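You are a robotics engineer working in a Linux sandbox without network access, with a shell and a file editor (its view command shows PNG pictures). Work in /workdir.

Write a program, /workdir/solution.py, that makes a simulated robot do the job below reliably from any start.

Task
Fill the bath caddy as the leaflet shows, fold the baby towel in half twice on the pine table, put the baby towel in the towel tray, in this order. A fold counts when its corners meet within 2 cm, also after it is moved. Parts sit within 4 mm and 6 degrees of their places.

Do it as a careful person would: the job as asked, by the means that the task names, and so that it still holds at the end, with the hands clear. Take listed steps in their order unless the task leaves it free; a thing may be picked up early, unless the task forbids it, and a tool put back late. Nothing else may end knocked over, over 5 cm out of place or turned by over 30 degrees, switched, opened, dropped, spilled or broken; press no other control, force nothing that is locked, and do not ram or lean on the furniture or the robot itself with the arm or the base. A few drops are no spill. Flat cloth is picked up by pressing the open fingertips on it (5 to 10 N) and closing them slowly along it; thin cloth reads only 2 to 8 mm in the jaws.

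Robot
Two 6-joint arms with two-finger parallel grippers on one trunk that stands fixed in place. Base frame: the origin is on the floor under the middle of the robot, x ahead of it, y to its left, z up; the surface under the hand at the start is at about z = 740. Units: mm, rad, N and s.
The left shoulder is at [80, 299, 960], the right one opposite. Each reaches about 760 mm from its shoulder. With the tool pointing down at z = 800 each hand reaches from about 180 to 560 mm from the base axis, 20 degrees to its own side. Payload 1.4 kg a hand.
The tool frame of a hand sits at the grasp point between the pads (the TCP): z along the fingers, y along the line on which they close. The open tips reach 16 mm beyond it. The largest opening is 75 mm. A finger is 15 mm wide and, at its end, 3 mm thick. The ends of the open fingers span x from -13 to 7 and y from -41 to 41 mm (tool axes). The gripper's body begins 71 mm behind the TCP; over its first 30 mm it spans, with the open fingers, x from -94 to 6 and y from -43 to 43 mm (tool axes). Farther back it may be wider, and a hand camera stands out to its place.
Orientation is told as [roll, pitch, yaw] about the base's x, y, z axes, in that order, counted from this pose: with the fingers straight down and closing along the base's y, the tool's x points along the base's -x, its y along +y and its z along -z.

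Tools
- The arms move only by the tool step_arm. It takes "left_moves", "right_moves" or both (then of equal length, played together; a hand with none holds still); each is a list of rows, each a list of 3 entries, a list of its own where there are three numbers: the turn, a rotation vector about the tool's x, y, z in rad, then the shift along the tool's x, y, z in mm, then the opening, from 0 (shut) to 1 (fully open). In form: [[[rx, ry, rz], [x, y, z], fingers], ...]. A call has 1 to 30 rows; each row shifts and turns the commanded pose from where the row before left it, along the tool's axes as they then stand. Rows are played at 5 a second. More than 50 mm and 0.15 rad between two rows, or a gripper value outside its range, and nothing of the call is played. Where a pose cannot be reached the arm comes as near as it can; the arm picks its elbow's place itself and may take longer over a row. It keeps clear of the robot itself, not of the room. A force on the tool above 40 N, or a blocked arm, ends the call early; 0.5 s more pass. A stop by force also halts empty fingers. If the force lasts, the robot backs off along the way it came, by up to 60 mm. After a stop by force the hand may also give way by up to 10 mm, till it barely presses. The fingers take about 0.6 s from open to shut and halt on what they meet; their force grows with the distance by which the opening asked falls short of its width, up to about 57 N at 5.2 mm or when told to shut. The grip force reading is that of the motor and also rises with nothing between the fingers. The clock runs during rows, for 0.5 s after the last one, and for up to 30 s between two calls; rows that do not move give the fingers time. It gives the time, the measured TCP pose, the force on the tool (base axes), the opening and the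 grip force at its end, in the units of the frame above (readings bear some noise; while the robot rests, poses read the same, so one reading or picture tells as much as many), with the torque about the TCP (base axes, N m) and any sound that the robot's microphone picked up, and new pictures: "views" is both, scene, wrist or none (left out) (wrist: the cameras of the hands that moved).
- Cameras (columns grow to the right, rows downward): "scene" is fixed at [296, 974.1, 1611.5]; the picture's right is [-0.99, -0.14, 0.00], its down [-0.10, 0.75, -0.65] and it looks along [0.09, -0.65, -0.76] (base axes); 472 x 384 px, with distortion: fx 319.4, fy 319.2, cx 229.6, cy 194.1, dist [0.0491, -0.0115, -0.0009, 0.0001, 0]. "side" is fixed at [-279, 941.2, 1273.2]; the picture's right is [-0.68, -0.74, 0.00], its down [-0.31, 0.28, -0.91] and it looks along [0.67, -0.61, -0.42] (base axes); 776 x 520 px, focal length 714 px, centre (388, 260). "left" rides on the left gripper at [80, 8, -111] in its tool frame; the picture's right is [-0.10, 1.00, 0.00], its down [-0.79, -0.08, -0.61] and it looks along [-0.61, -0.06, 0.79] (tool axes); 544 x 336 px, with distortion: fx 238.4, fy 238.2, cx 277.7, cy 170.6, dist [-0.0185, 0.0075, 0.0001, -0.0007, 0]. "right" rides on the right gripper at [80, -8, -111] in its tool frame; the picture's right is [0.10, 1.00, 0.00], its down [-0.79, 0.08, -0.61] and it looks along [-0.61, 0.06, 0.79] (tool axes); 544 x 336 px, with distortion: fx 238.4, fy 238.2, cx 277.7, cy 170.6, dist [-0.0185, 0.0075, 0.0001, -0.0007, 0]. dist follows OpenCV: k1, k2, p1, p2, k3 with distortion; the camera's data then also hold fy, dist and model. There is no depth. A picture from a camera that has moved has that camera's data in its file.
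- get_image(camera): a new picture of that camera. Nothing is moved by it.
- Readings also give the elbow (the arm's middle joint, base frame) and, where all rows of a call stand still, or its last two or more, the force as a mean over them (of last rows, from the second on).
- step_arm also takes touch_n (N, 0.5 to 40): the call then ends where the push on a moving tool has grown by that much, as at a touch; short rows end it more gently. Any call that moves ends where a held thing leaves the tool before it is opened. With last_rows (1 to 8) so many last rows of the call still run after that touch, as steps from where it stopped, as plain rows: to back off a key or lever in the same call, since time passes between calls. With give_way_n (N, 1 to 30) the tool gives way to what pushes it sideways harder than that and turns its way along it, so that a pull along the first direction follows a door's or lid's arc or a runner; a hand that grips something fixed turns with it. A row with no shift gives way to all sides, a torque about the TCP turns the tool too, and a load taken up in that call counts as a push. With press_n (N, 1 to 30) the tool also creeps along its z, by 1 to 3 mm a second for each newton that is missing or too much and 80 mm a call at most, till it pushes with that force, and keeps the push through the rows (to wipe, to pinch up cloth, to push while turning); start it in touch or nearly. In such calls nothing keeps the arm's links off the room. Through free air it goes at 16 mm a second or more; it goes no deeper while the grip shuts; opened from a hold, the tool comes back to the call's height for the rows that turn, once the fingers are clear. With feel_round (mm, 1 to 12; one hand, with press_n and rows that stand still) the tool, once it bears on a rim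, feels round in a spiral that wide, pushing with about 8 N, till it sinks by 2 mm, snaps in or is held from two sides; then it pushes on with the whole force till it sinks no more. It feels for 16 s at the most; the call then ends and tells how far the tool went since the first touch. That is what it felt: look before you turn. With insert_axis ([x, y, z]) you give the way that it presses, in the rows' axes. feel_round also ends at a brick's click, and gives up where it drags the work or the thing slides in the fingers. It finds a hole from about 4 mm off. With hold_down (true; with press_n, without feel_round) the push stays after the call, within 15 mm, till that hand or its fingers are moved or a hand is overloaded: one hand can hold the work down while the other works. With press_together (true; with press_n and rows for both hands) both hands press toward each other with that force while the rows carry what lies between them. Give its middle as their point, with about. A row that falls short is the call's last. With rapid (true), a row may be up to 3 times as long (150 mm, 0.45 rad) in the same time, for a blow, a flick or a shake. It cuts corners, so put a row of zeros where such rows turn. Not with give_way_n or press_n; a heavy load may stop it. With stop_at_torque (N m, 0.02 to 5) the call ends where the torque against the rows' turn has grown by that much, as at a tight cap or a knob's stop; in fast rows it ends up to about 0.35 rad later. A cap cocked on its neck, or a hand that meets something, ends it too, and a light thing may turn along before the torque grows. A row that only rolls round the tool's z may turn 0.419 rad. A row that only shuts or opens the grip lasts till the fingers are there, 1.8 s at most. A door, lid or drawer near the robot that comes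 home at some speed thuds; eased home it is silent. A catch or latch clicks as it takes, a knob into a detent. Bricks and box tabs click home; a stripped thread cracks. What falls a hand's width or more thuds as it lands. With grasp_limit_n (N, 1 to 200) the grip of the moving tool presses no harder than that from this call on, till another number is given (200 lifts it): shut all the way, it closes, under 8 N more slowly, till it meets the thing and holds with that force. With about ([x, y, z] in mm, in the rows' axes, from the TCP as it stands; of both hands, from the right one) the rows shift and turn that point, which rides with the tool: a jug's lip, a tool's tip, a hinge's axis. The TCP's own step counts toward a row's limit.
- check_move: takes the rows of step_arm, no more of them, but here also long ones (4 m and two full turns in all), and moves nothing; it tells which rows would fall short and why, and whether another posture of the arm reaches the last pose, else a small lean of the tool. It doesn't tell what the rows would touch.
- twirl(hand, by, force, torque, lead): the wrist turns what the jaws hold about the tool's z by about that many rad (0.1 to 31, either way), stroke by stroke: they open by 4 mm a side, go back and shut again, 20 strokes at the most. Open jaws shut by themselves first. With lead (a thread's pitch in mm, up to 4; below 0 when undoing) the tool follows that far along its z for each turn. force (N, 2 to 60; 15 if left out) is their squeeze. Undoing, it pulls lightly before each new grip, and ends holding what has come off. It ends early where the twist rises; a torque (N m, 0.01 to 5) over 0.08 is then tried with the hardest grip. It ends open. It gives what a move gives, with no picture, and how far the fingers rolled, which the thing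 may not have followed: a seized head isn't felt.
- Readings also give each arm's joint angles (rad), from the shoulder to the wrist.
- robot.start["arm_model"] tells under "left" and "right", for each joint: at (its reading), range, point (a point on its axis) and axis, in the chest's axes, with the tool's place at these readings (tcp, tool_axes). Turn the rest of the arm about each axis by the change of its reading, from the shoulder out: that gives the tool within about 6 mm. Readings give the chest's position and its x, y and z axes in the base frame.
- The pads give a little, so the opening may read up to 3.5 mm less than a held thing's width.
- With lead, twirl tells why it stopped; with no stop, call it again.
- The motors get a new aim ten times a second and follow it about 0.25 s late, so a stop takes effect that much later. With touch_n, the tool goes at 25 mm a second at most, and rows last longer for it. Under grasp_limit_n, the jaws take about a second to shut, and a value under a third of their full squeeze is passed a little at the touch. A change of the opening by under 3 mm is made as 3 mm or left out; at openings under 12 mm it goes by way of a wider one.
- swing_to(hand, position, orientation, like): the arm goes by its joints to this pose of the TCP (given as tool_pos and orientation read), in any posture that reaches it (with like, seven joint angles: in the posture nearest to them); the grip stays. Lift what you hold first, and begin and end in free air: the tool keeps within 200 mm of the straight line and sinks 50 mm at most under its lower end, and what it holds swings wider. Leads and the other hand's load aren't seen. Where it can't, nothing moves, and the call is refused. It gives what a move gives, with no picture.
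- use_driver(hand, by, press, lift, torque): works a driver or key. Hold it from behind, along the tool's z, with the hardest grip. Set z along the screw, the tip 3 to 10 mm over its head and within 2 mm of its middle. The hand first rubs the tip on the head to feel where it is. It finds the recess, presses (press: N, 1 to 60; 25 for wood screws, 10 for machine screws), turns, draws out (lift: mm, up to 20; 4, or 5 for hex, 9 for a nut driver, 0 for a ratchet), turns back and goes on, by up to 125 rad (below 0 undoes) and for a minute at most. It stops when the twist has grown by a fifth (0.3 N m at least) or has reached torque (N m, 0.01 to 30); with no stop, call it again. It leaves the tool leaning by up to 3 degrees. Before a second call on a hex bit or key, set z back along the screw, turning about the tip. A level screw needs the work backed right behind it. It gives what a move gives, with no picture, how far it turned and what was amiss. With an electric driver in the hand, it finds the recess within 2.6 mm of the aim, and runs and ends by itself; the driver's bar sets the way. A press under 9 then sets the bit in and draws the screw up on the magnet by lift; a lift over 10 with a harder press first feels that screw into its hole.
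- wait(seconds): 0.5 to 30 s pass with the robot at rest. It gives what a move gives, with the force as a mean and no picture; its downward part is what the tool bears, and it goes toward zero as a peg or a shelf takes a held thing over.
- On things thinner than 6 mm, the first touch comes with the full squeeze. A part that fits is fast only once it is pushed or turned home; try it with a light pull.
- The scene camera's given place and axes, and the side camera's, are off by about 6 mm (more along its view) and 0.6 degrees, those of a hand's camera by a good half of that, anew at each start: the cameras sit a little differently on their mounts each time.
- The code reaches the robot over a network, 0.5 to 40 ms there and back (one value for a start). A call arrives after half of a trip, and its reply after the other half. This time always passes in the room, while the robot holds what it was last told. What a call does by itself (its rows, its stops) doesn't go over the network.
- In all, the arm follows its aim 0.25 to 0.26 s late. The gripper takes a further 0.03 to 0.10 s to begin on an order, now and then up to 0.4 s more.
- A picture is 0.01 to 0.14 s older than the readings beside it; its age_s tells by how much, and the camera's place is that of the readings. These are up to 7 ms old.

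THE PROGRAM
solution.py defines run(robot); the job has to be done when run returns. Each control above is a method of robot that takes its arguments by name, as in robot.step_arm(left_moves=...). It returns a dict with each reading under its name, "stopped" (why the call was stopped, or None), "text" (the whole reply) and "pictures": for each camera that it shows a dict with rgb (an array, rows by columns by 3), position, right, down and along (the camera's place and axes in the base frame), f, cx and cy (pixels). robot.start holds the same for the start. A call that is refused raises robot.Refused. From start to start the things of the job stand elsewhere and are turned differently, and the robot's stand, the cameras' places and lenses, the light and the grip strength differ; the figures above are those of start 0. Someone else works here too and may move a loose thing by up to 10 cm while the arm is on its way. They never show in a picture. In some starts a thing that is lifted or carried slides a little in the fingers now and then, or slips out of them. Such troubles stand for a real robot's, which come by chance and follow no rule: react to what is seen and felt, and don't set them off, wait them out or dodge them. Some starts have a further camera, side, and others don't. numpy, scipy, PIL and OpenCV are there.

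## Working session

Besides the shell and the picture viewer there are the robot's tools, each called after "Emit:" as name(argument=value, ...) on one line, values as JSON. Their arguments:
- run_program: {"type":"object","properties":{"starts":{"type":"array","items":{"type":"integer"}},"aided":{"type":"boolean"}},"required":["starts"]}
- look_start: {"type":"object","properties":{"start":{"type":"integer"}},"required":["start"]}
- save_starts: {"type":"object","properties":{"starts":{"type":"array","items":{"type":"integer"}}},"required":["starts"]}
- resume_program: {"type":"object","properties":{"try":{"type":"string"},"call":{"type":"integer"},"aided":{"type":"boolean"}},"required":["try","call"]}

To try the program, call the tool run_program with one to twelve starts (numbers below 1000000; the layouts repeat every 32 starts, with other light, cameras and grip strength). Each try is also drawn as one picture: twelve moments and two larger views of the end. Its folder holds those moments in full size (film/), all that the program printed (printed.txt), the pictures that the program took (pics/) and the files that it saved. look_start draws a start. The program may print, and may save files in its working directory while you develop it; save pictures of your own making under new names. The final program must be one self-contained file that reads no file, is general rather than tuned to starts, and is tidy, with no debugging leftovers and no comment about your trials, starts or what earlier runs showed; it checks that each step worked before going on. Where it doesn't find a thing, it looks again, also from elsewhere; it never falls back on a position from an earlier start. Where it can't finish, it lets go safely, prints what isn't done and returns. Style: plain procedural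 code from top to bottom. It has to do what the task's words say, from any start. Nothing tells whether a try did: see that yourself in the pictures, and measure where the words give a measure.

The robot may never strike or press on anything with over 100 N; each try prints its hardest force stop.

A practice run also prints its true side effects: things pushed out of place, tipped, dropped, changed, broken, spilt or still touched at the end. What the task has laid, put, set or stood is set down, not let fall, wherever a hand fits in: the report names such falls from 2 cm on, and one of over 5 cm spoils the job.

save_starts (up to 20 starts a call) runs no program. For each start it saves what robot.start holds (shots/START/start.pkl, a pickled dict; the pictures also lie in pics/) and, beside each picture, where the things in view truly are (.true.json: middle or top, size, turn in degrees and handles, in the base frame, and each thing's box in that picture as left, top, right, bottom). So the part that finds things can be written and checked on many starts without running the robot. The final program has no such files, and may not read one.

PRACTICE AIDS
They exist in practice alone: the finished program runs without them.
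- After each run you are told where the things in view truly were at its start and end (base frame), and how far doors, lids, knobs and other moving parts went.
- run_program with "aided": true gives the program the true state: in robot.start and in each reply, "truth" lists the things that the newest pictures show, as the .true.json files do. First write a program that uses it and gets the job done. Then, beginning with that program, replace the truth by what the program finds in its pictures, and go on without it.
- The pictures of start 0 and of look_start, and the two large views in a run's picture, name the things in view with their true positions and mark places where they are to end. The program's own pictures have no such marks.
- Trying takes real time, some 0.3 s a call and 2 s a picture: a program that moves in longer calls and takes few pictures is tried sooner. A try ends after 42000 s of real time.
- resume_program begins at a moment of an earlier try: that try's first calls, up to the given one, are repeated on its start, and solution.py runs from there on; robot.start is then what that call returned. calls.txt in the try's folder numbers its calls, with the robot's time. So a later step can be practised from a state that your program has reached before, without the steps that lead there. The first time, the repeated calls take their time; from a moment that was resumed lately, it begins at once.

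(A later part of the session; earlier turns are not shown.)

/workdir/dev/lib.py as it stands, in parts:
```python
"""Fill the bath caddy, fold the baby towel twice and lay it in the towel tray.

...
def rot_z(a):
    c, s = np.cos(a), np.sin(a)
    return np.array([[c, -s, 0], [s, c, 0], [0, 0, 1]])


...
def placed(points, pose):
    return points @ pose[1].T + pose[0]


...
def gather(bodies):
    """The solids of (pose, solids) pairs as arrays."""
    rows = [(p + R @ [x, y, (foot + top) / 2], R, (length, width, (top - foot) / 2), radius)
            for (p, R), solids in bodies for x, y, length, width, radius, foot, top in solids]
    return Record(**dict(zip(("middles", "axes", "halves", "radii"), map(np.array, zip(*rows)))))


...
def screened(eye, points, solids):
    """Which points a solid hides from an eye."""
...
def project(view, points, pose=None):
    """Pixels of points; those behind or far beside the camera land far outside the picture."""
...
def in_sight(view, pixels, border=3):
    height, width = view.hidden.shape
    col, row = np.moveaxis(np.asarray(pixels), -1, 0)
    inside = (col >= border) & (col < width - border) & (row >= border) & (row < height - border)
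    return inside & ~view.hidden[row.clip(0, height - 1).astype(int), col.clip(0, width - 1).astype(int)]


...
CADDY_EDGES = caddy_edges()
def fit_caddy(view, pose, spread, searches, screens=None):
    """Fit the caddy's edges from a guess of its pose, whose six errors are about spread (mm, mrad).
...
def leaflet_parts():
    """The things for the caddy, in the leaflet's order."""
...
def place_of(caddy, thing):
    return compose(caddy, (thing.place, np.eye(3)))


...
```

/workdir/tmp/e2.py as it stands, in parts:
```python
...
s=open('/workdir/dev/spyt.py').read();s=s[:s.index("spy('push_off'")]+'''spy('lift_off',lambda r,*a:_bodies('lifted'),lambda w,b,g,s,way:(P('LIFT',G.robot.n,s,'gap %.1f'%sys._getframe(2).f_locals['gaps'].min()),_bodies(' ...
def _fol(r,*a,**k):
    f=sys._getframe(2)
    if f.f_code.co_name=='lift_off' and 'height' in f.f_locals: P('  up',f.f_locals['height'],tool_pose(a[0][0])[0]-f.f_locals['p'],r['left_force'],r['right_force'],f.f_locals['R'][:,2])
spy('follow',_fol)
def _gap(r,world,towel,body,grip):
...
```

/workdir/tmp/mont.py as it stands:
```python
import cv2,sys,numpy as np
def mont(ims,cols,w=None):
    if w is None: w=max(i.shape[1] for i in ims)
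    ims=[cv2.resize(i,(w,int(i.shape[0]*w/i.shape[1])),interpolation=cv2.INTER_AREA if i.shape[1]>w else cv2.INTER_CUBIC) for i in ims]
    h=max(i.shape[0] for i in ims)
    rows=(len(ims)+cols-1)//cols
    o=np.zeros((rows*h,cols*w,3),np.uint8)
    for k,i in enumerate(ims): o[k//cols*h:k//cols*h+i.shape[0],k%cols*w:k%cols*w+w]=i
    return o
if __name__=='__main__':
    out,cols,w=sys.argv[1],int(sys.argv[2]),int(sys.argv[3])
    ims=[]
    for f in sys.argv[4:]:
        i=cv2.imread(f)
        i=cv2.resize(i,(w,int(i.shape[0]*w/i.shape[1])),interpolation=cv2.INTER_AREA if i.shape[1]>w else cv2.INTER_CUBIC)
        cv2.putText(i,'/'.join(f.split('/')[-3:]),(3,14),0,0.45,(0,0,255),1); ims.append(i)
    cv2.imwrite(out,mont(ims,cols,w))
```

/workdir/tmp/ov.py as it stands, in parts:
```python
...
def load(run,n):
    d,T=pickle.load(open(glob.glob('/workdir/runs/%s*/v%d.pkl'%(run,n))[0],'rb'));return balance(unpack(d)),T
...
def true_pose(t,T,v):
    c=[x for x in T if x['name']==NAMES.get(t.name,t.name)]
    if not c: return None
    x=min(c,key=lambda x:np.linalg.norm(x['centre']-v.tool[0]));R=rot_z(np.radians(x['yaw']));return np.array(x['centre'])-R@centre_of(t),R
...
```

```bash
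cd /workdir && sed -n '150,351p' src/p1_arm.py
```

```text
    arm.q = arm.q if q is None else q
    arm.width = reply[arm.hand + "_gripper_width"]


def new_arm(robot, hand):
    arm = Record(robot=robot, hand=hand, side=1 if hand == "left" else -1, grip=1.0, q=None,
                 offsets=np.zeros(6), shift=np.zeros(3), tilt=np.eye(3), trim=np.zeros((2, 6)), remainder=np.zeros(6))
    take_readings(arm, robot.start)
    arm.command = arm.q.copy()
    p, R = read_pose(robot.start, hand)
    view = view_of(robot.start["pictures"][hand])
    arm.mount = arm.given_mount = (R.T @ (view.p - p), R.T @ view.R)
    return arm


def gear_angles(arm):
    """The motor angles less the play that the motors' pull takes up."""
    return arm.q - GEAR_PLAY * np.clip(arm.command - arm.q, -PLAY_ENDS, PLAY_ENDS)


def tool_pose(arm):
    return forward(arm, gear_angles(arm) + arm.offsets)


def leads(arm, q):
    """The leads at which the joints begin to turn backward (row 0) and forward (row 1)."""
    reach = np.linalg.norm((chain(arm, q)[2][4] - shoulder(arm))[:2])
    band = np.array([6.5, 6 + 0.048 * reach, 16.5, 18, 16, 13]) * 1e-3
    middle = np.array([0, -4, 0, -1, 0, 0]) * 1e-3
    return np.array([middle - band, middle + band]) + arm.trim


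def row_between(arm, a, b, grip):
    """The row from one joint command to another; what its rounding loses is carried over."""
    (pa, Ra), (pb, Rb) = forward(arm, a), forward(arm, b)
    wanted = np.r_[rot_vector(Ra.T @ Rb), Ra.T @ (pb - pa)] + arm.remainder
    row = np.round(wanted / ROW_UNITS) * ROW_UNITS
    arm.remainder = wanted - row
    return [row[:3].tolist(), row[3:].tolist(), float(grip)]


def row_size(arm, a, b):
    """The way between two joint commands, as a share of the longest row."""
    (pa, Ra), (pb, Rb) = forward(arm, a), forward(arm, b)
    return max(np.linalg.norm(pb - pa) / 45, np.linalg.norm(rot_vector(Ra.T @ Rb)) / 0.135)


def regain_command(arm, reply):
    """Where the arm stopped or fell short, the command is unknown: set it to the pose that the arm has."""
    arm.command, arm.remainder = arm.q.copy(), np.zeros(6)
    try:
        take_readings(arm, arm.robot.swing_to(hand=arm.hand, position=reply[arm.hand + "_tool_pos"], like=reply[arm.hand + "_joint angles"],
                                              orientation=reply[arm.hand + "_orientation"]))
    except arm.robot.Refused:
        pass


def play(tracks, **options):
    """Send joint commands. A track is (arm, commands, openings); all are equally long."""
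    arms = [track[0] for track in tracks]
    rows, sent = [], [[arm.command for arm in arms]]
    for k in range(len(tracks[0][1])):
        starts, goals = sent[-1], [np.clip(track[1][k], JOINT_LOW + 0.002, JOINT_HIGH - 0.002) for track in tracks]
        parts = 1
        while any(row_size(arm, a + (b - a) * n / parts, a + (b - a) * (n + 1) / parts) > 1
                  for arm, a, b in zip(arms, starts, goals) for n in range(parts)):
            parts += 1
        for n in range(parts):
            sent.append([a + (b - a) * (n + 1) / parts for a, b in zip(starts, goals)])
            rows.append([row_between(arm, a, b, track[2][k]) for arm, a, b, track in zip(arms, sent[-2], sent[-1], tracks)])
    for first in range(0, len(rows), 30):
        last = min(first + 30, len(rows))
        moves = {arm.hand + "_moves": [row[i] for row in rows[first:last]] for i, arm in enumerate(arms)}
        try:
            reply = arms[0].robot.step_arm(**moves, **options)
        except arms[0].robot.Refused as refusal:
            raise Trouble("a move was refused: %s" % refusal)
        for i, arm in enumerate(arms):
            take_readings(arm, reply)
            arm.command, arm.grip = sent[last][i], rows[last - 1][i][2]
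        if reply["stopped"]:
            for arm in arms:
                regain_command(arm, reply)
            raise Trouble(str(reply["stopped"]))
    return reply


def with_leads(arm, postures):
    """Commands that make the joints follow a list of postures, and each joint's last run in one direction."""
    lead, at, run, commands = arm.command - arm.q, arm.q.copy(), np.zeros(6), []
    for q in postures:
        step = np.where(np.abs(q - at) > 0.0012, q - at, 0)
        backward, onward = leads(arm, q)
        lead = np.where(step > 0, onward, np.where(step < 0, backward, lead))
        run = np.where(run * step < 0, step, run + step)
        at = at + step
        commands.append(at + lead)
    return commands, run


def follow(*tracks, rest=1, learn=0.15, settle=0, **options):
    """Run (arm, postures) tracks together and come to rest; learn is 0 where the tool may touch something.
    Settling rows hardly move, and even out the scatter of the last step."""
    plans = [(arm, *with_leads(arm, postures)) for arm, postures in tracks]
    ends = [0.0005 * (k % 2) for k in range(1, settle + 1)] + [0] * rest
    reply = play([(arm, commands + [commands[-1] + end * np.sign(run) for end in ends], [arm.grip] * (len(commands) + len(ends)))
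                  for arm, commands, run in plans], **options)
    for (arm, postures), (_, _, run) in zip(tracks, plans):
        for j in np.flatnonzero(np.abs(run) > 0.003):
            arm.trim[int(run[j] > 0), j] += learn * np.clip(postures[-1][j] - arm.q[j], -0.02, 0.02)
        arm.trim = arm.trim.clip(-0.03, 0.03)
        if learn and np.abs(postures[-1] - arm.q).max() > 0.05:
            regain_command(arm, reply)
            arm.trim[:] = 0
    return reply


def line(arm, start, end, step, about=np.zeros(3), count=None):
    """Postures on the straight way between two tool poses; about is the tool's point that goes straight."""
    (pa, Ra), (pb, Rb) = start, end
    a, b = pa + Ra @ about, np.asarray(pb, float) + Rb @ about
    turn = rot_vector(Ra.T @ Rb)
    count = count or int(max(np.linalg.norm(b - a) / step, np.linalg.norm(turn) / (step * 0.004))) + 1
    postures = []
    for k in range(1, count + 1):
        R = Ra @ rot(turn * k / count)
        postures.append(motors_for(arm, a + (b - a) * k / count - R @ about, R))
    if min(slack(q) for q in postures) < -0.03:
        raise Trouble("a pose is out of reach")
    return postures


def run_in(arm, p, R, back, rows=4):
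    """Postures that come to a pose from p + back so that every joint ends turning one known way."""
    goal, start = motors_for(arm, p, R), motors_for(arm, p + back, R)
    if goal is None or start is None:
        raise Trouble("a pose is out of reach")
    way = np.where(goal - start < -0.002, -1, 1)
    span = way * np.maximum(np.abs(goal - start), np.where(way > 0, RUN_IN[1], RUN_IN[0]))
    return [goal - span * k / rows for k in (rows, *range(rows, -1, -1))]


def move(arm, p, R, back=None, within=2.0, tries=4, step=30.0, about=np.zeros(3)):
    """Go straight to a pose. With back, arrive from that offset, again and again till the tool's
    point about is within so many mm. Gives the error left."""
    p = np.asarray(p, float)
    if back is None:
        follow((arm, line(arm, tool_pose(arm), (p, R), step, about)))
    for attempt in range(0 if back is None else tries):
        way = line(arm, tool_pose(arm), (p + back, R), step, about)[:-1]
        follow((arm, way + run_in(arm, p, R, back)), learn=0.6 / (1 + 0.4 * attempt), settle=4)
        error = miss(arm, p, R, about)
        if np.linalg.norm(error - 0.6 * back * (error @ back) / (back @ back)) < within:
            break
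        if attempt and np.linalg.norm(error) > 9:
            raise Trouble("the hand did not get to its goal")
    return miss(arm, p, R, about)


def miss(arm, p, R, about=np.zeros(3)):
    """The way from where the tool's point about is to where a pose puts it."""
    at, axes = tool_pose(arm)
    return p - at + (R - axes) @ about


def sink(arm, p, R, about, depth):
    """From a pose that was reached from above, go on down step by step till the tool bears on something.
    Gives the way from that pose to where the tool's point about met it, or to the end."""
    before = motors_for(arm, p, R)
    lead, ways = arm.command - before, [-miss(arm, p, R, about)]
    drops = np.unique(np.minimum(np.cumsum([0, 3, 3, 3, 3] + [4] * 20), depth))
    for k in range(1, len(drops)):
        q = line(arm, (p, R), (p - drops[k] * UP, R), 0, count=1)[0]
        play([(arm, [q + lead + end * np.sign(q - before) for end in (0, 0.0005, 0, 0)], [arm.grip] * 4)])
        ways.append(-miss(arm, p, R, about))
        if k > 2 and ways[k - 2][2] - ways[k][2] < 0.45 * (drops[k] - drops[k - 2]):
            return np.r_[ways[k - 1][:2], ways[k][2]]
        before = q
    return ways[-1]


def push_with(arm, force):
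    """Let a tool that bears on something push with a further force."""
    p, _, points, axes = chain(arm, arm.q + arm.offsets)
    more = np.cross(axes, p - points) @ force / STIFFNESS
    play([(arm, [arm.command + more * k / 3 for k in (1, 2, 3, 3)], [arm.grip] * 4)])


def joint_line(start, goal, step=0.09):
    count = int(np.abs(goal - start).max() / step) + 1
    return [start + (goal - start) * (k + 1) / count for k in range(count)]


def swing(arm, goal):
    """Go by the joints to a posture."""
    follow((arm, joint_line(arm.q, goal)), rest=3, learn=0.15)


def set_fingers(arm, opening, rows=1, **options):
    """Go to an opening in mm, evenly over so many rows."""
    grips = np.linspace(min(arm.grip, max(arm.width, opening) / 75), opening / 75, rows + 1)[1:].clip(0, 1)
    return play([(arm, [arm.command] * (rows + 1), [*grips, grips[-1]])], **options)
```

```bash
cd /workdir && cat > tmp/cp.py <<'E'
# first placements of the loose parts: measured vs true
import sys,re,glob,numpy as np
for name in ('soap','cream jar','duck'):
  print(name)
  for run in sys.argv[1].split(','):
    for d in sorted(glob.glob('/workdir/runs/%s*'%run),key=lambda d:int(d.split('start')[-1])):
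        out=[]
        for l in open(d+'/log.txt'):
            m=re.match(r'PLAN \d+ %s final c(\d+) \((\d+)'%name,l)
            if m: out.append('|g%s'%m[2])
            m=re.match(r' (SITS|FINAL) \d+ %s (\w+) .*?(?:\[(.*?)\]\), (\S+),.*?)? TRUE off \[(.*?)\] yaw (\S+)'%name,l)
            if m:
                t=np.array(m[5].split(),float)
                if m[1]=='SITS': out.append('T(%.0f,%.0f,%s°)'%(t[0],t[1],m[6]))
                if m[3]: e=np.array(m[3].split(),float);out.append('%s%s(%.1f,%.1f)'%(m[1][0].lower(),'' if m[2]=='True' else '!' if m[2]=='False' else '?',e[0],e[1]))
        print(' ',run,d.split('start')[-1],' '.join(out)[:170])
E
python3 tmp/cp.py 093
```

```text
soapTraceback (most recent call last):
  File "/workdir/tmp/cp.py", line 15, in <module>
    if m[3]: e=np.array(m[3].split(),float);out.append('%s%s(%.1f,%.1f)'%(m[1][0].lower(),'' if m[2]=='True' else '!' if m[2]=='False' else '?',e[0],e[1]))
               ~~~~~~~~^^^^^^^^^^^^^^^^^^^^
ValueError: could not convert string to float: '0.3,'
```

```bash
cd /workdir && sed -i "s/m\[3\].split()/m[3].split(',')/" tmp/cp.py && python3 tmp/cp.py 078,093
```

```text
soap
  078 1 |g0 |g0 T(-2,0,-1°) s(-0.7,0.4) f(-1.8,0.3)
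  078 5 |g0 T(2,2,0°) s?(0.3,1.3) f(0.6,1.9) f(1.9,1.2)
  078 7 |g0 T(-3,-1,-2°) s(-1.6,-1.2) f!(-2.5,-1.8) |g0 T(0,0,0°) s(-0.5,0.1) f(-0.6,0.3)
  078 8 |g0 |g0 T(-1,-3,-8°) s?(1.1,-0.2) f!(-1.8,-2.1)
  078 9 |g0 T(-2,-1,0°) s(-1.9,-0.2) f(-1.6,-0.1)
  078 11 |g0 T(5,1,1°) s?(0.7,1.3) f!(5.0,2.6) |g0
  078 15 |g0 T(1,-4,2°) s(0.2,-2.1)
  078 19 
  078 21 |g0 T(-2,0,0°) s(-1.7,-0.5) f(-2.2,0.1)
  078 23 |g0 |g0 |g0 |g0
  078 24 |g0 T(-2,0,0°) s(-1.3,-0.1) f(-2.2,0.2)
  078 27 |g0 T(3,1,0°) s!(3.1,2.2) f!(2.5,2.2) |g0 T(-0,-1,0°) s(-0.2,-0.9) f(-0.5,-0.7)
  093 6 |g0 T(1,-0,0°) s?(0.3,-0.3) f(-1.0,0.4) f?(-1.0,0.4)
  093 8 |g1 T(-0,-5,-1°) s?(-1.0,-1.2) f!(-0.3,-4.0)
  093 9 |g0 T(-2,-1,0°) s(-2.7,-0.2) f(-2.8,-0.0)
  093 11 |g1 T(-1,1,1°) s(0.0,2.0) f!(-1.9,2.5) |g1 |g1 T(6,-3,-1°) s?(2.3,1.2) f!(4.2,-1.4) |g1 T(3,-2,-1°) s?(-0.9,0.3) f(2.8,-0.0) f(2.5,-0.6)
  093 12 |g0 T(-2,1,0°) s!(2.8,1.4) f(-2.5,0.7) f?(-2.5,0.7) f(-1.5,0.8)
  093 13 |g1 T(2,-0,1°) s(2.3,0.4) f(1.8,0.0)
  093 14 |g0 T(-2,1,0°) s(0.2,1.0) f(-1.7,0.6) f(-1.7,0.6)
  093 15 |g0 T(-2,-1,0°) s?(-0.6,-0.6) f!(-3.3,0.4) |g1 T(2,0,1°) s(0.8,0.9) f(0.6,0.9)
  093 19 
  093 20 |g0 T(1,1,-1°) s(1.1,-0.3) f(0.8,-0.1) f(1.0,0.1) f(0.9,-0.1) f(1.0,-0.2)
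  093 23 |g0 T(1,-1,-1°) s?(-0.0,0.2) f(-0.2,-0.3) f(1.0,-0.9)
  093 34 |g1 |g0 T(-0,1,0°) s(0.1,0.5) f(0.1,0.5)
cream jar
  078 1 |g0 T(0,0,0°) s(1.0,0.8) f(0.9,0.8)
  078 5 |g0 T(0,1,0°) s(-0.8,0.8) f(0.8,0.0)
  078 7 |g0 T(1,-0,0°) s(0.1,0.4) f(0.7,-0.3) f(0.6,-0.3)
  078 8 
  078 9 |g0 |g0 |g0 T(0,0,0°) s(-0.7,0.5) f(-0.1,0.3)
  078 11 
  078 15 |g0 T(-1,-2,0°) s(-1.2,-1.9)
  078 19 
  078 21 |g0 T(2,-1,0°) s(1.0,-0.5) f(1.7,-1.1)
  078 23 
  078 24 |g0 T(2,-1,0°) s(0.6,-0.4) f(1.2,-0.9)
  078 27 |g0 T(1,-0,0°) s(0.2,0.2) f(0.8,-0.1)
  093 6 |g0 T(0,-0,0°) s(0.6,-0.4) f(0.0,-0.2)
  093 8 |g0 T(0,2,0°) s(-1.2,1.9) f(0.1,1.6)
  093 9 |g0 |g0 T(0,-1,0°) s(-0.3,-0.4) f(0.6,-0.7)
  093 11 |g0 T(0,1,0°) s!(-2.0,2.3) f(-0.2,1.5) f(-0.2,2.1) f(-0.3,1.7)
  093 12 |g0 |g0 T(0,-2,0°) s(1.2,-1.9) f(0.5,-1.3) f(0.6,-1.3)
  093 13 |g0 T(-0,-1,0°) s(-0.6,0.1) f(0.2,-0.5)
  093 14 |g0 T(0,1,0°) s(-1.0,1.9) f(0.1,1.3) f(0.1,1.3)
  093 15 |g0 |g0 |g0 T(1,-1,0°) s(0.2,-0.8) f(0.7,-0.8)
  093 19 
  093 20 |g0 T(-1,2,0°) s(0.1,1.9) f(-0.3,1.5) f(-0.3,2.1) f(-0.2,1.9) f(-0.3,1.5)
  093 23 |g0 T(-1,-1,0°) s(-2.1,-0.1) f(-0.5,-1.0)
  093 34 |g0 T(-1,0,0°) s(-1.6,0.9) f(-1.2,0.2)
duck
  078 1 |g1 T(0,1,-1°) s(0.4,1.1) f(0.3,1.4)
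  078 5 |g0 T(-0,2,1°) s(-0.5,1.3) f(-1.1,1.9)
  078 7 |g0 T(-1,-2,1°) s(-1.9,-1.8) f(-1.4,-1.7) f(-1.4,-1.6)
  078 8 
  078 9 |g0 T(0,-1,1°) s(0.5,-1.0) f(0.5,-0.8)
  078 11 
  078 15 |g1 T(4,-2,1°) s?(0.8,-0.5) f!(3.4,-2.7) |g0 T(1,0,3°) s(0.3,-0.7)
  078 19 
  078 21 |g0 T(2,-0,-1°) s?(-0.7,0.9) f(2.2,-0.0) f(1.6,0.2)
  078 23 
  078 24 |g0 T(0,-0,-1°) s(0.6,0.1) f(0.3,0.0)
  078 27 |g1 T(-0,-1,4°) s(-0.2,-1.3) f(-0.4,-1.5)
  093 6 |g0 T(-2,-2,3°) s(-1.4,-2.5) f(-1.6,-2.2)
  093 8 |g0 T(-1,2,-1°) s?(-1.7,0.2) f!(-1.9,2.4) |g0 T(-2,1,-2°) s?(0.3,0.3) f(-2.4,1.5) f(-2.3,1.1)
  093 9 |g0 T(2,-1,2°) s(1.4,-1.2) f(1.3,-0.9)
  093 11 |g0 T(0,3,1°) s(-0.4,2.6) f!(-1.1,2.8) |g1 |g1 T(4,2,-9°) s(2.3,0.8) f!(3.3,2.5) |g1 T(3,-1,-1°) s(1.2,-1.6)
  093 12 |g0 T(0,1,-5°) s(0.1,1.1) f!(0.1,1.0) |g1 T(1,-1,-2°) s(0.9,-0.5) f(0.7,-0.3)
  093 13 |g0 T(-0,1,0°) s(0.3,0.8) f(0.0,0.9)
  093 14 |g0 T(1,1,1°) s(0.6,0.8) f(0.5,0.9) f(0.4,0.9)
  093 15 |g1 T(2,-2,0°) s(1.5,-1.8) f(1.4,-2.1)
  093 19 
  093 20 |g0 T(2,-1,3°) s(2.8,-0.4) f(2.7,-0.5) f!(2.5,-0.7) |g0 T(4,2,-1°) s(1.3,1.7) f!(4.3,2.0) |g1 T(1,-1,-2°) s(0.1,-1.1) f(1.2,-0.5)
  093 23 |g0 T(-1,0,1°) s(-0.3,0.7) f(-0.8,0.4)
  093 34 |g0 T(-1,-1,1°) s(-0.1,-0.0) f(-0.7,-0.2)
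```

```bash
cd /workdir && cat tmp/ov.py && grep -n "CADDY_EDGES" src/*.py && sed -n '/^def caddy_edges/,/^def find_caddy/p' src/p2_cam.py | head -120
```

```text
from data import *
from mont import mont
NAMES={'first divider':'caddy divider','second divider':'caddy divider','soap':'baby soap','duck':'little duck','thermometer':'bath thermometer','hairbrush':'baby hairbrush'}
def load(run,n):
    d,T=pickle.load(open(glob.glob('/workdir/runs/%s*/v%d.pkl'%(run,n))[0],'rb'));return balance(unpack(d)),T
def thing(name): return [t for t in leaflet_parts() if name in t.name][0]
def centre_of(thing):
    pts=np.vstack([p for p,_ in thing.parts]);c=pts.max(0)/2+(0.5 if 'jar' in thing.name else -.5 if 'brush' in thing.name else .2 if 'divider' in thing.name else 0)
    return c*[0,0,1]+([3,0,0] if 'brush' in thing.name else 0)
def true_pose(t,T,v):
    c=[x for x in T if x['name']==NAMES.get(t.name,t.name)]
    if not c: return None
    x=min(c,key=lambda x:np.linalg.norm(x['centre']-v.tool[0]));R=rot_z(np.radians(x['yaw']));return np.array(x['centre'])-R@centre_of(t),R
def draw(v,t,poses,z=4,size=(500,420),screens=None):
    im=cv2.resize(v.rgb[...,::-1],None,fx=z,fy=z,interpolation=cv2.INTER_CUBIC)
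    for pose,col in zip(poses,[(0,0,255),(0,255,0),(255,0,0)]):
        for pts,px,out,c in outline(v,t.parts,pose,screens):
            for q in px: cv2.circle(im,np.int32((q+.5)*z-.5).tolist(),1,col,-1)
    c=project(v,placed(centre_of(t),poses[0]))[0]*z
    return cv2.getRectSubPix(im,size,(float(c[0]),float(c[1])))
if __name__=='__main__':
    ims=[]
    for a in sys.argv[2:]:
        n,name=a.split(':');v,T=load(sys.argv[1],int(n));t=thing(name);p=true_pose(t,T,v)
        f=fit_outline([v],t.parts,p,freedom(p,[5,5,3],[5,5,50]),None)
        print(a,f[0][0]-p[0],f[1:]);ims.append(draw(v,t,[p,f[0]]))
    cv2.imwrite('/workdir/tmp/a.png',mont(ims,4))
src/p2_cam.py:126:CADDY_EDGES = caddy_edges()
src/p2_cam.py:132:    points, bright, low_wall = CADDY_EDGES
src/p6_caddy.py:68:    if share < 0.35 and in_sight(view, project(view, placed(CADDY_EDGES[0], caddy))).sum() > 170:
def caddy_edges():
    """Points on the caddy's upper edges, the way to their bright side, and the walls that must face away."""
    points, bright, wall = [], [], []
    for x, y, radius in CADDY_HOLES:
        for a in np.linspace(0, 2 * np.pi, 24 if radius > 10 else 14, endpoint=False):
            points.append([x + radius * np.cos(a), y + radius * np.sin(a), 40])
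            bright.append([np.cos(a), np.sin(a), 0])
            wall.append(0)
    for a, b, z, toward, low in [((-133, 71), (133, 71), 40, (0, -1), 0), ((133, -71), (133, 71), 40, (-1, 0), 0),
                                 ((-133, 9), (-133, 71), 40, (1, 0), 0), ((99, -71), (133, -71), 40, (0, 1), 0),
                                 ((-123, 9), (91, 9), 40, (0, 1), 0), ((99, -71), (99, 9), 40, (1, 0), 0),
                                 ((-133, -70.5), (91, -70.5), 33, (0, 1), 1), ((-132.7, -70), (-132.7, -3), 33, (1, 0), 1)]:
        for t in np.linspace(0.06, 0.94, int(np.hypot(*np.subtract(a, b)) / 6.5)):
            points.append([*np.add(np.multiply(a, 1 - t), np.multiply(b, t)), z])
            bright.append([*toward, 0])
            wall.append(low)
    return np.array(points, float), np.array(bright, float), np.array(wall, bool)


CADDY_EDGES = caddy_edges()


def fit_caddy(view, pose, spread, searches, screens=None):
    """Fit the caddy's edges from a guess of its pose, whose six errors are about spread (mm, mrad).
    Gives the pose, the share of the edges in sight that agree, their number and the fit's information."""
    points, bright, low_wall = CADDY_EDGES
    image = cv2.GaussianBlur(view.rgb.min(2).astype(np.float32), (0, 0), 0.7)
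    prior = np.diag(np.r_[1 / np.square(spread), 6.0])
    change = np.zeros(7)
    for search in searches:
        p, R = shifted(pose, change)
        world, toward = points @ R.T + p, bright @ R.T
        pixels = project(view, world)
        along = project(view, world + 0.2 * np.cross(toward, R[:, 2])) - pixels
        along /= np.linalg.norm(along, axis=1)[:, None] + 1e-9
        normal = np.c_[-along[:, 1], along[:, 0]]
        normal *= np.sign(((project(view, world + 0.2 * toward) - pixels) * normal).sum(1))[:, None]
        offsets = np.arange(-search - 1, search + 1.01, 0.25)
        spots = pixels[:, None] + offsets[:, None] * normal[:, None]
        profiles = sum(sample(image, spots + k * along[:, None]) for k in (-1, 0, 1)) / 3
        found, contrast = strongest(profiles[:, 8:] - profiles[:, :-8], offsets[4:-4])
        seen = in_sight(view, pixels, 5) & ~screened(view.p, world, screens) & (~low_wall | (((view.p - world) * toward).sum(1) > 0))
        good = seen & (contrast > 12)
        if good.sum() < 25:
            return pose, 0.0, 0, np.zeros((6, 6))
        columns = [((project(view, points[good] @ Rk.T + pk) - pixels[good]) * normal[good]).sum(1) / 0.05
                   for pk, Rk in (shifted(pose, change + 0.05 * e) for e in np.eye(7)[:6])]
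        J = np.column_stack(columns + [np.ones(good.sum())])
        step, information = robust_step(J, change[6] - found[good], max(search / 4, 0.4), prior, change)
        residuals = change[6] - found[good] + J @ step
        change += step
    information = information[:6, :6] - np.outer(information[:6, 6], information[6, :6]) / (information[6, 6] + 6)
    agree = int((np.abs(residuals) < 0.7).sum())
    return shifted(pose, change), agree / seen.sum(), agree, information


def caddy_candidates(view, centre, size, yaws):
    """Poses at which a map of the picture looks like the caddy's top, best first."""
    white = cv2.GaussianBlur(view.rgb.min(2).astype(np.float32), (0, 0), 0.8)
    chart, seen = from_above(view, white, centre, size, TABLE + 40, 3.0)
    if seen.sum() < 2000:
        return []
    chart = np.where(seen, np.maximum(chart, 0.8 * np.median(chart[seen])), np.median(chart[seen])).astype(np.float32)
    found = []
    for yaw in yaws:
        def corners(points):
            return np.int32((np.array(points) @ rot_z(yaw)[:2, :2].T / 3 + 55) * 16)
        template = np.zeros((111, 111), np.float32)
        cv2.fillPoly(template, [corners([(-133, 71), (133, 71), (133, -71), (-133, -71)])], 0.6, shift=4)
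        cv2.fillPoly(template, [corners([(-133, 71), (133, 71), (133, -71), (99, -71), (99, 9), (-133, 9)])], 1, shift=4)
        for x, y, radius in CADDY_HOLES:
            cv2.circle(template, corners([(x, y)])[0].tolist(), int(radius * 16 / 3), 0, -1, shift=4)
        _, score, _, (col, row) = cv2.minMaxLoc(cv2.matchTemplate(chart, cv2.GaussianBlur(template, (0, 0), 1), cv2.TM_CCOEFF_NORMED))
        xy = centre[:2] + (np.array([col, row]) + 55 - (np.array(chart.shape[::-1]) - 1) / 2) * 3
        found.append((score, (np.r_[xy, TABLE], rot_z(yaw))))
    return [pose for score, pose in sorted(found, key=lambda item: -item[0]) if score > 0.3]


def search_caddy(view, centre, size, yaws, spread):
    """The best fit of the caddy within a part of the table, or None."""
    fits = [fit_caddy(view, pose, spread, (12, 9, 6, 6, 4, 3, 2, 2)) for pose in caddy_candidates(view, centre, size, yaws)[:5]]
    fits = [fit for fit in fits if fit[1] > 0.6 and fit[2] > 110]
    return max(fits, key=lambda fit: fit[2]) if fits else None


# --------------------------------------------------------------- calibration

def solve_calibration(arm, shots, caddy, caddy_spread):
    """Set the joint offsets, the shoulder's shift and tilt and the camera's mount that best explain the
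    caddy's fits in shots. Gives the caddy's pose."""
    drawn = as_drawn(arm)
    working = [inverse(drawn, shoulder(drawn) + [x, 0, -150], tool_axes(0, 0.1)) for x in (300, 400)]
    spreads = np.r_[15, 15, 15, 80, 50, 50, [25] * 3, 7, 11, [3.5] * 3, [6.5] * 3, caddy_spread]
    usual = np.r_[np.zeros(10), -8, np.zeros(9)]

    def adopt(x):
        arm.offsets, arm.shift, arm.tilt = x[:6] * 1e-3, x[6:9], rot(np.r_[x[9:11], 0] * 1e-3)
        arm.mount = shifted(arm.given_mount, x[11:17])
        return shifted(caddy, [x[17], x[18], 0, 0, 0, x[19]])

    def residuals(x):
        p, R = adopt(x)
        out = [(x - usual) / spreads] + [(forward(arm, q + arm.offsets)[0] - forward(drawn, q)[0]) / 7 for q in working]
        for view, seen, weight in shots:
            camera = compose(forward(arm, view.angles + arm.offsets), arm.mount)
            seen_p, seen_R = compose(camera, compose(invert((view.p, view.R)), seen))
            out.append(weight @ np.r_[seen_p - p, 1e3 * rot_vector(seen_R @ R.T)])
        return np.concatenate(out)

    return adopt(least_squares(residuals, np.zeros(20), loss="soft_l1", f_scale=2.0).x)


def calibration_postures(arm, caddy, count):
    """Postures, as unlike each other as can be, from which the hand's camera sees the caddy."""
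    random, found = np.random.default_rng(0), []
    nearest = max(230, np.linalg.norm((caddy[0] - shoulder(arm))[:2]) - 400)
    for _ in range(3000):
        turn = heading(arm, caddy[0])
        R = rot_z(turn) @ rot_y(-random.uniform(-0.1, 0.9)) @ rot_x(random.uniform(-0.35, 0.35)) @ tool_axes(random.uniform(-1.3, 1.3))
        p = caddy[0] + 30 * UP - R @ (random.uniform(nearest, nearest + 180) * np.array([-0.3, 0, 0.95]) + arm.mount[0])
```

```bash
cd /workdir/tmp && cat > cf.py <<'E'
from ov import *
import lib,inspect
src=inspect.getsource(lib.fit_caddy).replace('< 25','< 10');exec(src,lib.__dict__)
ims=[]
for a in sys.argv[1:]:
    run,ns=a.split(':')
    for n in ns.split(','):
        v,T=load(run,int(n));c=[t for t in T if t['name']=='bath caddy'][0];cp=(np.array([*c['centre'][:2],740.]),rot_z(np.radians(c['yaw'])))
        things=leaflet_parts();S=[]
        for t in things:
            p=true_pose(t,T,v) if 'thermo' in t.name else place_of(cp,t)
            if p is not None: S.append((p,t.solids))
        S=gather(S)
        f=lib.fit_caddy(v,cp,[5,5,3,8,8,20],(13,6,4,2,2),S);k=np.array([116,37,40.])
        print(run,n,(placed(k,f[0])-placed(k,cp)).round(1),f[1:3])
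        z=3;im=cv2.resize(v.rgb[...,::-1],None,fx=z,fy=z,interpolation=cv2.INTER_CUBIC)
        w=placed(CADDY_EDGES[0],f[0]);px=project(v,w);ok=in_sight(v,px,5)&~screened(v.p,w,S)
        for q,o in zip(px,ok): cv2.circle(im,np.int32((q+.5)*z-.5).tolist(),2,(0,255,0) if o else (0,0,255),-1)
        c=project(v,placed(k,cp))[0]*z
        ims.append(cv2.getRectSubPix(im,(620,380),(float(c[0]),max(float(c[1]),190))))
cv2.imwrite('a.png',mont(ims,2))
E
ls ../runs/093_start20/ | grep -E 'v7[01]' | tr '\n' ' '; python3 cf.py 093_start20:703,706,712,728
```

```text
v700.pkl v703.pkl v706.pkl v71.pkl v712.pkl 093_start20 703 [0. 0. 0.] (0.0, 0)
093_start20 706 [ 2.4 -0.   1.3] (np.float64(1.0), 20)
093_start20 712 [ 2.  -0.2  1.3] (np.float64(0.9411764705882353), 16)
093_start20 728 [ 2.4 -0.7  1.1] (np.float64(0.9411764705882353), 16)
```

View /workdir/tmp/a.png

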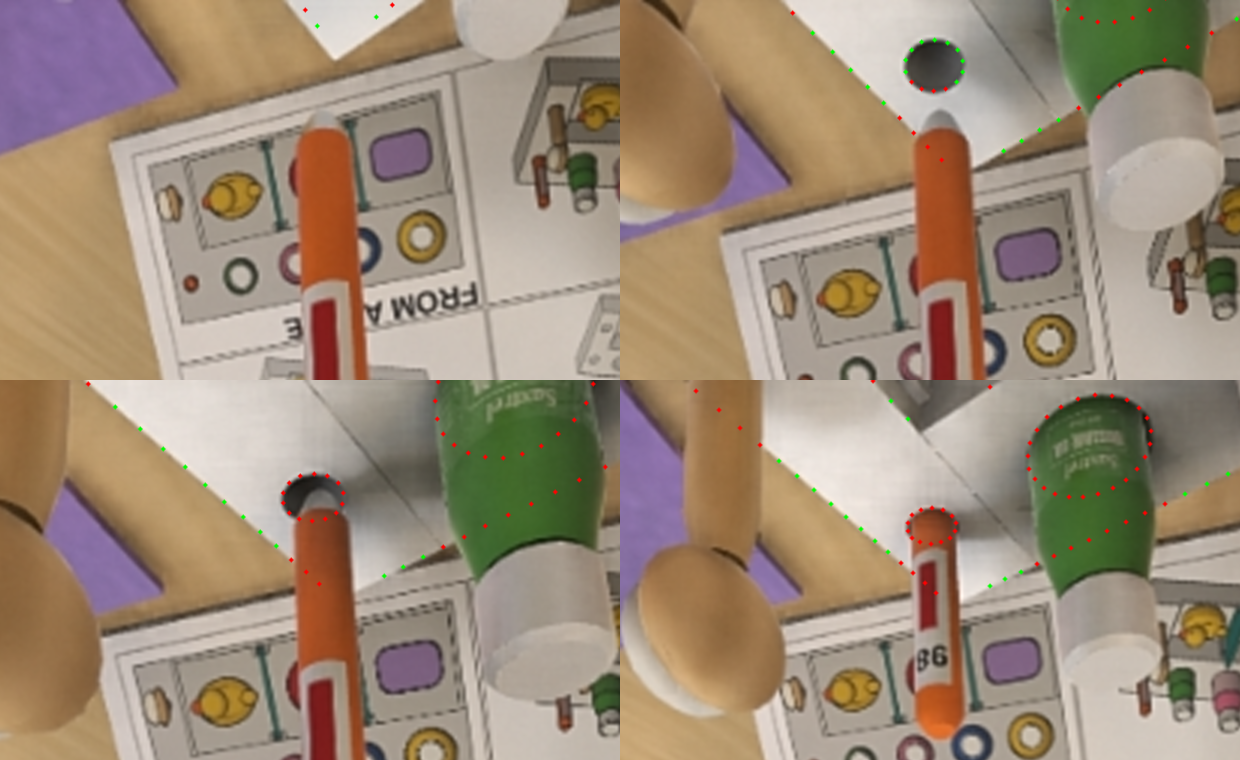

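```bash
cd /workdir && cat src/p5_plan.py; tail -8 runs/093_start19/log.txt | cut -c1-330; cat tmp/z7.py
```

```text
# ------------------------------------------------------------------ planning

LEANS = np.arange(-1.3, 1.31, 0.1)
APPROACH = 70.0
GRIP_GAP, RELEASE_GAP = 7.0, 2.0
PALM = np.array([[x, y, -70, 17] for x in (-79, -56, -32, -9) for y in (-28, 0, 28)] + [[-44, 0, z, 33] for z in (-100, -130, -166)]
                + [[x, 8, -125, 16] for x in (5, 30, 55)] + [[88, 8, -118, 23]], float)


def finger_spheres(opening):
    """Spheres (x, y, z, radius) that fill the two fingers."""
    spheres = []
    for z in (14.5, 10, 5, 0, -6, -13, -21, -30, -40, -52):
        radius = np.interp(z, [-47, -27, -7, 3, 16], [23, 15, 9, 6, 3]) / 2
        back = np.interp(z, [-48, -42, -33, -7, 16], [-93, -63, -45, -23, -5])
        spheres += [[x, side * (opening / 2 + radius), z, radius] for side in (1, -1)
                    for x in np.linspace(back + radius, 7 - radius, int((7 - back) / max(2 * radius, 7)) + 2)]
    return np.array(spheres)


def hand_spheres(opening):
    return np.vstack([finger_spheres(opening), PALM])


def arm_spheres(arm, q, spheres):
    """The tool's spheres and those of the wrist and forearm, in the room."""
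    p, R, points, axes = chain(arm, q + arm.offsets)
    links = [[*points[4] - 63 * axes[4], 42], [*points[3], 48], [*0.7 * points[3] + 0.3 * points[2], 45]]
    return np.vstack([np.c_[spheres[:, :3] @ R.T + p, spheres[:, 3]], links])


def bodies(world, but=()):
    """The pose and solids of all that is known to stand about."""
    found = [((np.zeros(3), np.eye(3)), ROBOT_SOLIDS), (world.caddy, CADDY_SOLIDS), *world.stands.values()]
    if world.leaflet is not None:
        found.append(((world.leaflet[0], world.leaflet[1] @ rot_y(np.arctan(LEAFLET_SLOPE))), [LEAFLET_SOLID]))
    return found + [(thing.pose, thing.solids) for thing in world.things
                    if thing.pose is not None and all(thing is not other for other in but)]


def obstacles(world, but=()):
    return gather(bodies(world, but))


def in_caddy(world, point):
    return np.abs(placed(point, invert(world.caddy))[:2] / [133, 71]).max() < 1


def grip_gap(world, thing):
    """How far from each side of a thing the open jaws come down."""
    return 4.0 if in_caddy(world, thing.pose[0]) and not thing.socket else GRIP_GAP


def lowest(spheres):
    return (spheres[:, 2] - spheres[:, 3]).min()


def grasps_of(thing):
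    """Every way to hold a thing, with the tool's pose in the thing's frame; those that leave its foot out of sight
    are disliked, and so are those like one that has failed."""
    own = gather([((np.zeros(3), np.eye(3)), thing.solids)])
    grasps = []
    for number, (point, bite, width, ways, dislike) in enumerate(thing.grips):
        for way in ways:
            for step, lean in enumerate(LEANS):
                R = tool_axes(2 * np.pi * way / YAWS, lean)
                p = point - R[:, 2] * (16 - bite)
                if clearance(np.c_[PALM[:, :3] @ R.T + p, PALM[:, 3]], own) > 1:
                    across, _, along = (placed(thing.points, invert((p, R))) - [80, 8, -111]).T
                    unseen = np.clip(((across / along).max() + 0.12) / 0.03, 0, 3) ** 2
                    tried = sum(number == key[0] and abs(wrap(way - key[1], YAWS)) < 3 and abs(step - key[2]) < 3 for key in thing.spurned)
                    grasps.append(Record(key=(number, way, step), tool=(p, R), point=np.array(point, float), width=width,
                                         dislike=dislike + unseen + 4 * tried))
    return grasps


def grasp_cost(arm, solids, pose, grasp, spheres, lift):
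    """How awkward it is to come to a thing at this pose with open jaws, and to lift it; inf if it can't be done."""
    p, R = compose(pose, grasp.tool)
    if R[2, 2] > -0.2 or abs(R[2, 1]) > 0.3 + 0.15 * (pose[1][2, 2] > 0.8):
        return np.inf
    postures = []
    for offset in (0 * UP, lift * UP, -APPROACH * R[:, 2], lift / 2 * UP, -APPROACH / 2 * R[:, 2]):
        postures.append(motors_for(arm, p + offset, R))
        if slack(postures[-1]) < 0.035:
            return np.inf
    spheres = np.vstack([arm_spheres(arm, q, spheres) for q in postures])
    free, room, bend = clearance(spheres, solids), min(map(slack, postures)), min(elbow_bend(arm, q) for q in postures)
    if free < 0 or lowest(spheres) < TABLE + 0.5:
        return np.inf
    return ((max(10 - free, 0) / 3) ** 2 + (max(0.15 - room, 0) / 0.07) ** 2 + (max(1.15 - bend, 0) / 0.25) ** 2
            + 3 * (1 + R[2, 2]) * (3 if R[2, 0] > 0 else 1) + (postures[0][5] / 2) ** 2)


def grasp_costs(arm, solids, pose, grasps, gap, lift):
    hands = {width: hand_spheres(min(width + 2 * gap, 75)) for width in {grasp.width for grasp in grasps}}
    return np.array([grasp_cost(arm, solids, pose, grasp, hands[grasp.width], lift) for grasp in grasps])


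def ways_to_put(arm, solids, thing, grasps, pose, lift):
    """For each grasp, the cost of setting the thing at a pose or at the best one that is alike, and that pose."""
    costs = dict(zip((grasp.key for grasp in grasps), grasp_costs(arm, solids, pose, grasps, RELEASE_GAP, lift)))
    best = [min((costs.get((number, (way + turn) % YAWS, step), np.inf), turn) for turn in range(0, YAWS, YAWS // thing.alike))
            for number, way, step in (grasp.key for grasp in grasps)]
    return np.array([cost for cost, _ in best]), [(pose[0], pose[1] @ rot_z(2 * np.pi * turn / YAWS)) for _, turn in best]


def place_of(caddy, thing):
    return compose(caddy, (thing.place, np.eye(3)))


def cheapest(picks, puts, grasps, final):
    costs, poses = puts
    k = (picks + costs).argmin()
    return Record(cost=picks[k] + costs[k], grasp=grasps[k], goal=poses[k], final=final)


def free_spot(world, solids, avoid=()):
    """An empty spot of the table within easy reach, away from the points to avoid.
    The table is known to reach as far as things have stood on it."""
    def worth(spot):
        gap = clearance(np.array([[*spot + 20 * UP, 0]]), solids)
        return (min([gap, 90, *(np.linalg.norm(spot - point) - 130 for point in avoid)]) - 4 * max(50 - gap, 0)
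                - 0.1 * np.linalg.norm(spot[:2] - [350, 350]))
    near, left = min([340, *(p[0] + 25 for p in world.stood)]), max([745, *(p[1] - 25 for p in world.stood)])
    return max((spot for spot in grid(np.array([400, 565, TABLE]), 150, 240, 15) if spot[0] >= near and spot[1] <= left), key=worth)


def halts(world, thing, solids):
    """Poses at which a thing may be gripped anew: turned where it stands or at its place, or at a free spot."""
    (p, R), place, spot = thing.pose, place_of(world.caddy, thing), free_spot(world, solids)
    turns = [rot_z(turn) for turn in np.radians([-120, -90, -60, -30, 30, 60, 90, 120])]
    middle = np.r_[placed(thing.points.mean(0), thing.pose)[:2], TABLE]
    lying = [compose((spot, rot_z(yaw)), (p - middle, R)) for yaw in np.radians(range(0, 360, 30)) if not is_upright(thing.pose)]
    if thing.foot:
        return lying + [(place[0], turn @ place[1]) for turn in turns if thing.alike == 1]
    return (lying + [(p, turn @ rot_z(yaw_of(R))) for turn in turns if is_upright(thing.pose) and thing.alike < YAWS]
            + [(spot, rot_z(yaw)) for yaw in np.arange(0, 2 * np.pi / thing.alike - 0.01, np.pi / 6)])


def plan_transfer(arm, world, thing, gone=()):
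    """The grasp for a thing and the pose to bring it to: its place or, where no grasp does for both, a halt on the way."""
    solids, grasps = obstacles(world, [thing, *gone]), grasps_of(thing)
    dislikes = np.array([grasp.dislike for grasp in grasps])
    picks = grasp_costs(arm, solids, thing.pose, grasps, grip_gap(world, thing), 45) + dislikes
    steep = (np.abs(LEANS[[grasp.key[2] for grasp in grasps]]) - 0.4).clip(0) * 15 * len(thing.spurned) * thing.socket
    puts = []
    for off, dislike in [((np.zeros(3), np.eye(3)), 0), *thing.releases]:
        costs, poses = ways_to_put(arm, solids, thing, grasps, compose(place_of(world.caddy, thing), off), 56 - placed(thing.points, off)[:, 2].min())
        puts.append((costs + dislike + steep, poses))
    plans = [cheapest(picks, put, grasps, True) for put in puts]
    last = np.min([costs for costs, _ in puts], 0) + dislikes
    if min(plan.cost for plan in plans) > 10 + picks.min() + last.min():
        for halt in halts(world, thing, solids):
            if halt[0] is thing.pose[0] or not is_upright(halt):
                put = grasp_costs(arm, solids, halt, grasps, GRIP_GAP, 5 if is_upright(halt) else 56), [halt] * len(grasps)
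            else:
                put = ways_to_put(arm, solids, thing, grasps, halt, 56)
            plans.append(cheapest(picks, put, grasps, thing.foot > 0 and is_upright(halt)))
            if np.isfinite(plans[-1].cost):
                plans[-1].cost += 8 + (grasp_costs(arm, solids, halt, grasps, GRIP_GAP, 45) + last).min()
    return min(plans, key=lambda plan: plan.cost)


def plan_aside(arm, world, thing, avoid):
    solids, grasps = obstacles(world, [thing]), grasps_of(thing)
    picks = grasp_costs(arm, solids, thing.pose, grasps, GRIP_GAP, 45) + [grasp.dislike for grasp in grasps]
    spot = free_spot(world, solids, avoid)
    return min((cheapest(picks, ways_to_put(arm, solids, thing, grasps, (spot, rot_z(yaw)), 30), grasps, False)
                for yaw in np.arange(0, 2 * np.pi / thing.alike - 0.01, np.pi / 4)), key=lambda plan: plan.cost)


def next_move(arm, world, thing):
    """The thing to move and its plan: this one, or first another that stands in the hand's way."""
    plan = plan_transfer(arm, world, thing)
    ends = [thing.pose[0], place_of(world.caddy, thing)[0]]
    ends += [end - 120 * rot_z(heading(arm, end))[:, 0] for end in ends]
    loose = [other for other in world.things if other is not thing and other.pose is not None and not other.placed and not other.foot]
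    loose.sort(key=lambda other: min(np.linalg.norm(other.pose[0] - end) for end in ends))
    for count in range(1, len(loose) + 1 if plan.cost > 20 else 0):
        if plan_transfer(arm, world, thing, loose[:count]).cost < min(plan.cost - 12, 30):
            aside = plan_aside(arm, world, loose[count - 1], ends)
            if np.isfinite(aside.cost):
                return loose[count - 1], aside
    return thing, plan


def leanings(arm, p, R):
    """A tool's axes, leaning more and more outward or inward."""
    return (rot(-lean * rot_z(heading(arm, p))[:, 1]) @ R for lean in sorted(0.04 * np.arange(-18, 23), key=abs))


def lifted(arm, pose, height):
    """A pose above another, leaning as far as the arm needs for that."""
    p = np.asarray(pose[0], float) + height * UP
    return p, next((R for R in leanings(arm, p, pose[1]) if reaches(arm, p, R, 0.03)), pose[1])


def raised(arm, q, spheres, height):
    """A posture above the given one in which the spheres are over a height, leaning as far as that takes."""
    p, R = forward(arm, q + arm.offsets)
    for leaned in leanings(arm, p, R):
        rise = max(height - p[2] - ((spheres[:, :3] @ leaned[2]) - spheres[:, 3]).min(), 0)
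        above = motors_for(arm, p + rise * UP, leaned)
        if slack(above) > 0.02:
            return above
    return q


def route(arm, solids, spheres, goal, least):
    """Postures to a goal on the lowest way over a least height that keeps the spheres clear."""
    def gap(q):
        body = arm_spheres(arm, q, spheres)
        return min(clearance(body, solids), lowest(body) - TABLE)

    wanted, ways = min(22, gap(arm.q) - 2, gap(goal) - 2), []
    for height in np.arange(least, TABLE + 231, 20):
        stops = [arm.q, raised(arm, arm.q, spheres, height), raised(arm, goal, spheres, height), goal]
        legs = [joint_line(a, b, 0.06) for a, b in zip(stops, stops[1:])]
        ways.append((min(min(map(gap, legs[0] + legs[2])) - wanted, min(map(gap, legs[1])) - 22), legs))
        if ways[-1][0] >= 0:
            break
    return max(ways, key=lambda way: way[0])[1]
  refit 187 soap 0.90 s0.90 n73 e2,5,1 y-0 t0/0
  refit 190 soap 0.92 s0.92 n75 e3,2,2 y-1 t0/0
  move 191 [-1.7  2.3  0.4]
  refit 193 soap 0.21 s0.21 n62 e-63,17,2 y-1 t0/0
 picked 194 False w 66.3 ['s0.21 n62'] None
survey 211 [('soap', 'e4,0,-1 y3 t0/0'), ('cream', 'e6,5,1 t0/0'), ('duck', 'e1,1,2 y-0 t0/0'), ('bath ', 'e3,-2,3 t0/0'), ('shamp', 'e3,0,3 t0/0'), ('body ', 'e6,5,0 t0/0'), ('massa', 'e-0,0,0 t0/0'), ('hairb', 'e-7,6,0 y19 t0/0'), ('therm', 'e0,2,-0 t0/0')] [750. 500. 740.]
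PLAN 211 soap final cinf (0, 0) l-1.3 [604.4 618.5 739.9]
OVER 215
from data import *
import time
KEYS=['divider0','divider1','soap','jar','duck','yellow','blue','pink','green','brush','thermometer']
def mkworld(s):
    P=poses(s);th=leaflet_parts()
    for t,k in zip(th,KEYS): t.pose=P[k] if t.alike<3 else (P[k][0],np.eye(3))
    st=start(s);V=[balance(view_of(st['pictures']['scene']))];lf=find_leaflet(V)[0]
    return Record(caddy=P['caddy'],things=th,leaflet=lf,stood=[t.pose[0] for t in th],stands={t.name:(t.pose,[t.stand]) for t in th if t.stand}),P
arm=Record(side=1,hand='left',shift=np.zeros(3),tilt=np.eye(3),offsets=np.zeros(6))
if __name__=='__main__':
  for s in map(int,sys.argv[1:]):
    w,P=mkworld(s);o=[];t0=time.time()
    for t in w.things:
        for n in range(5):
            try: m,pl=next_move(arm,w,t)
            except Trouble: o.append(t.name[:5]+' NONE');break
            g=pl.grasp
            if not pl.final or pl.cost>8 or pl.goal[0][2]>747 or g.key[0] and 'duck' not in t.name: o.append('%s%s %.0f g%d l%.1f%s'%(m.name[:5],'' if pl.final else '>%d,%d'%tuple(pl.goal[0][:2]),pl.cost,g.key[0],LEANS[g.key[2]],' +%.0f r%.2f'%(pl.goal[0][2]-746,pl.goal[1][2,1]) if pl.final and pl.goal[0][2]>747 else ''))
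            m.pose=pl.goal
            if pl.final:break
        t.pose=place_of(w.caddy,t);t.placed=True
    if o: print(s,'%.0fs'%(time.time()-t0),'|'.join(o),flush=True)
```

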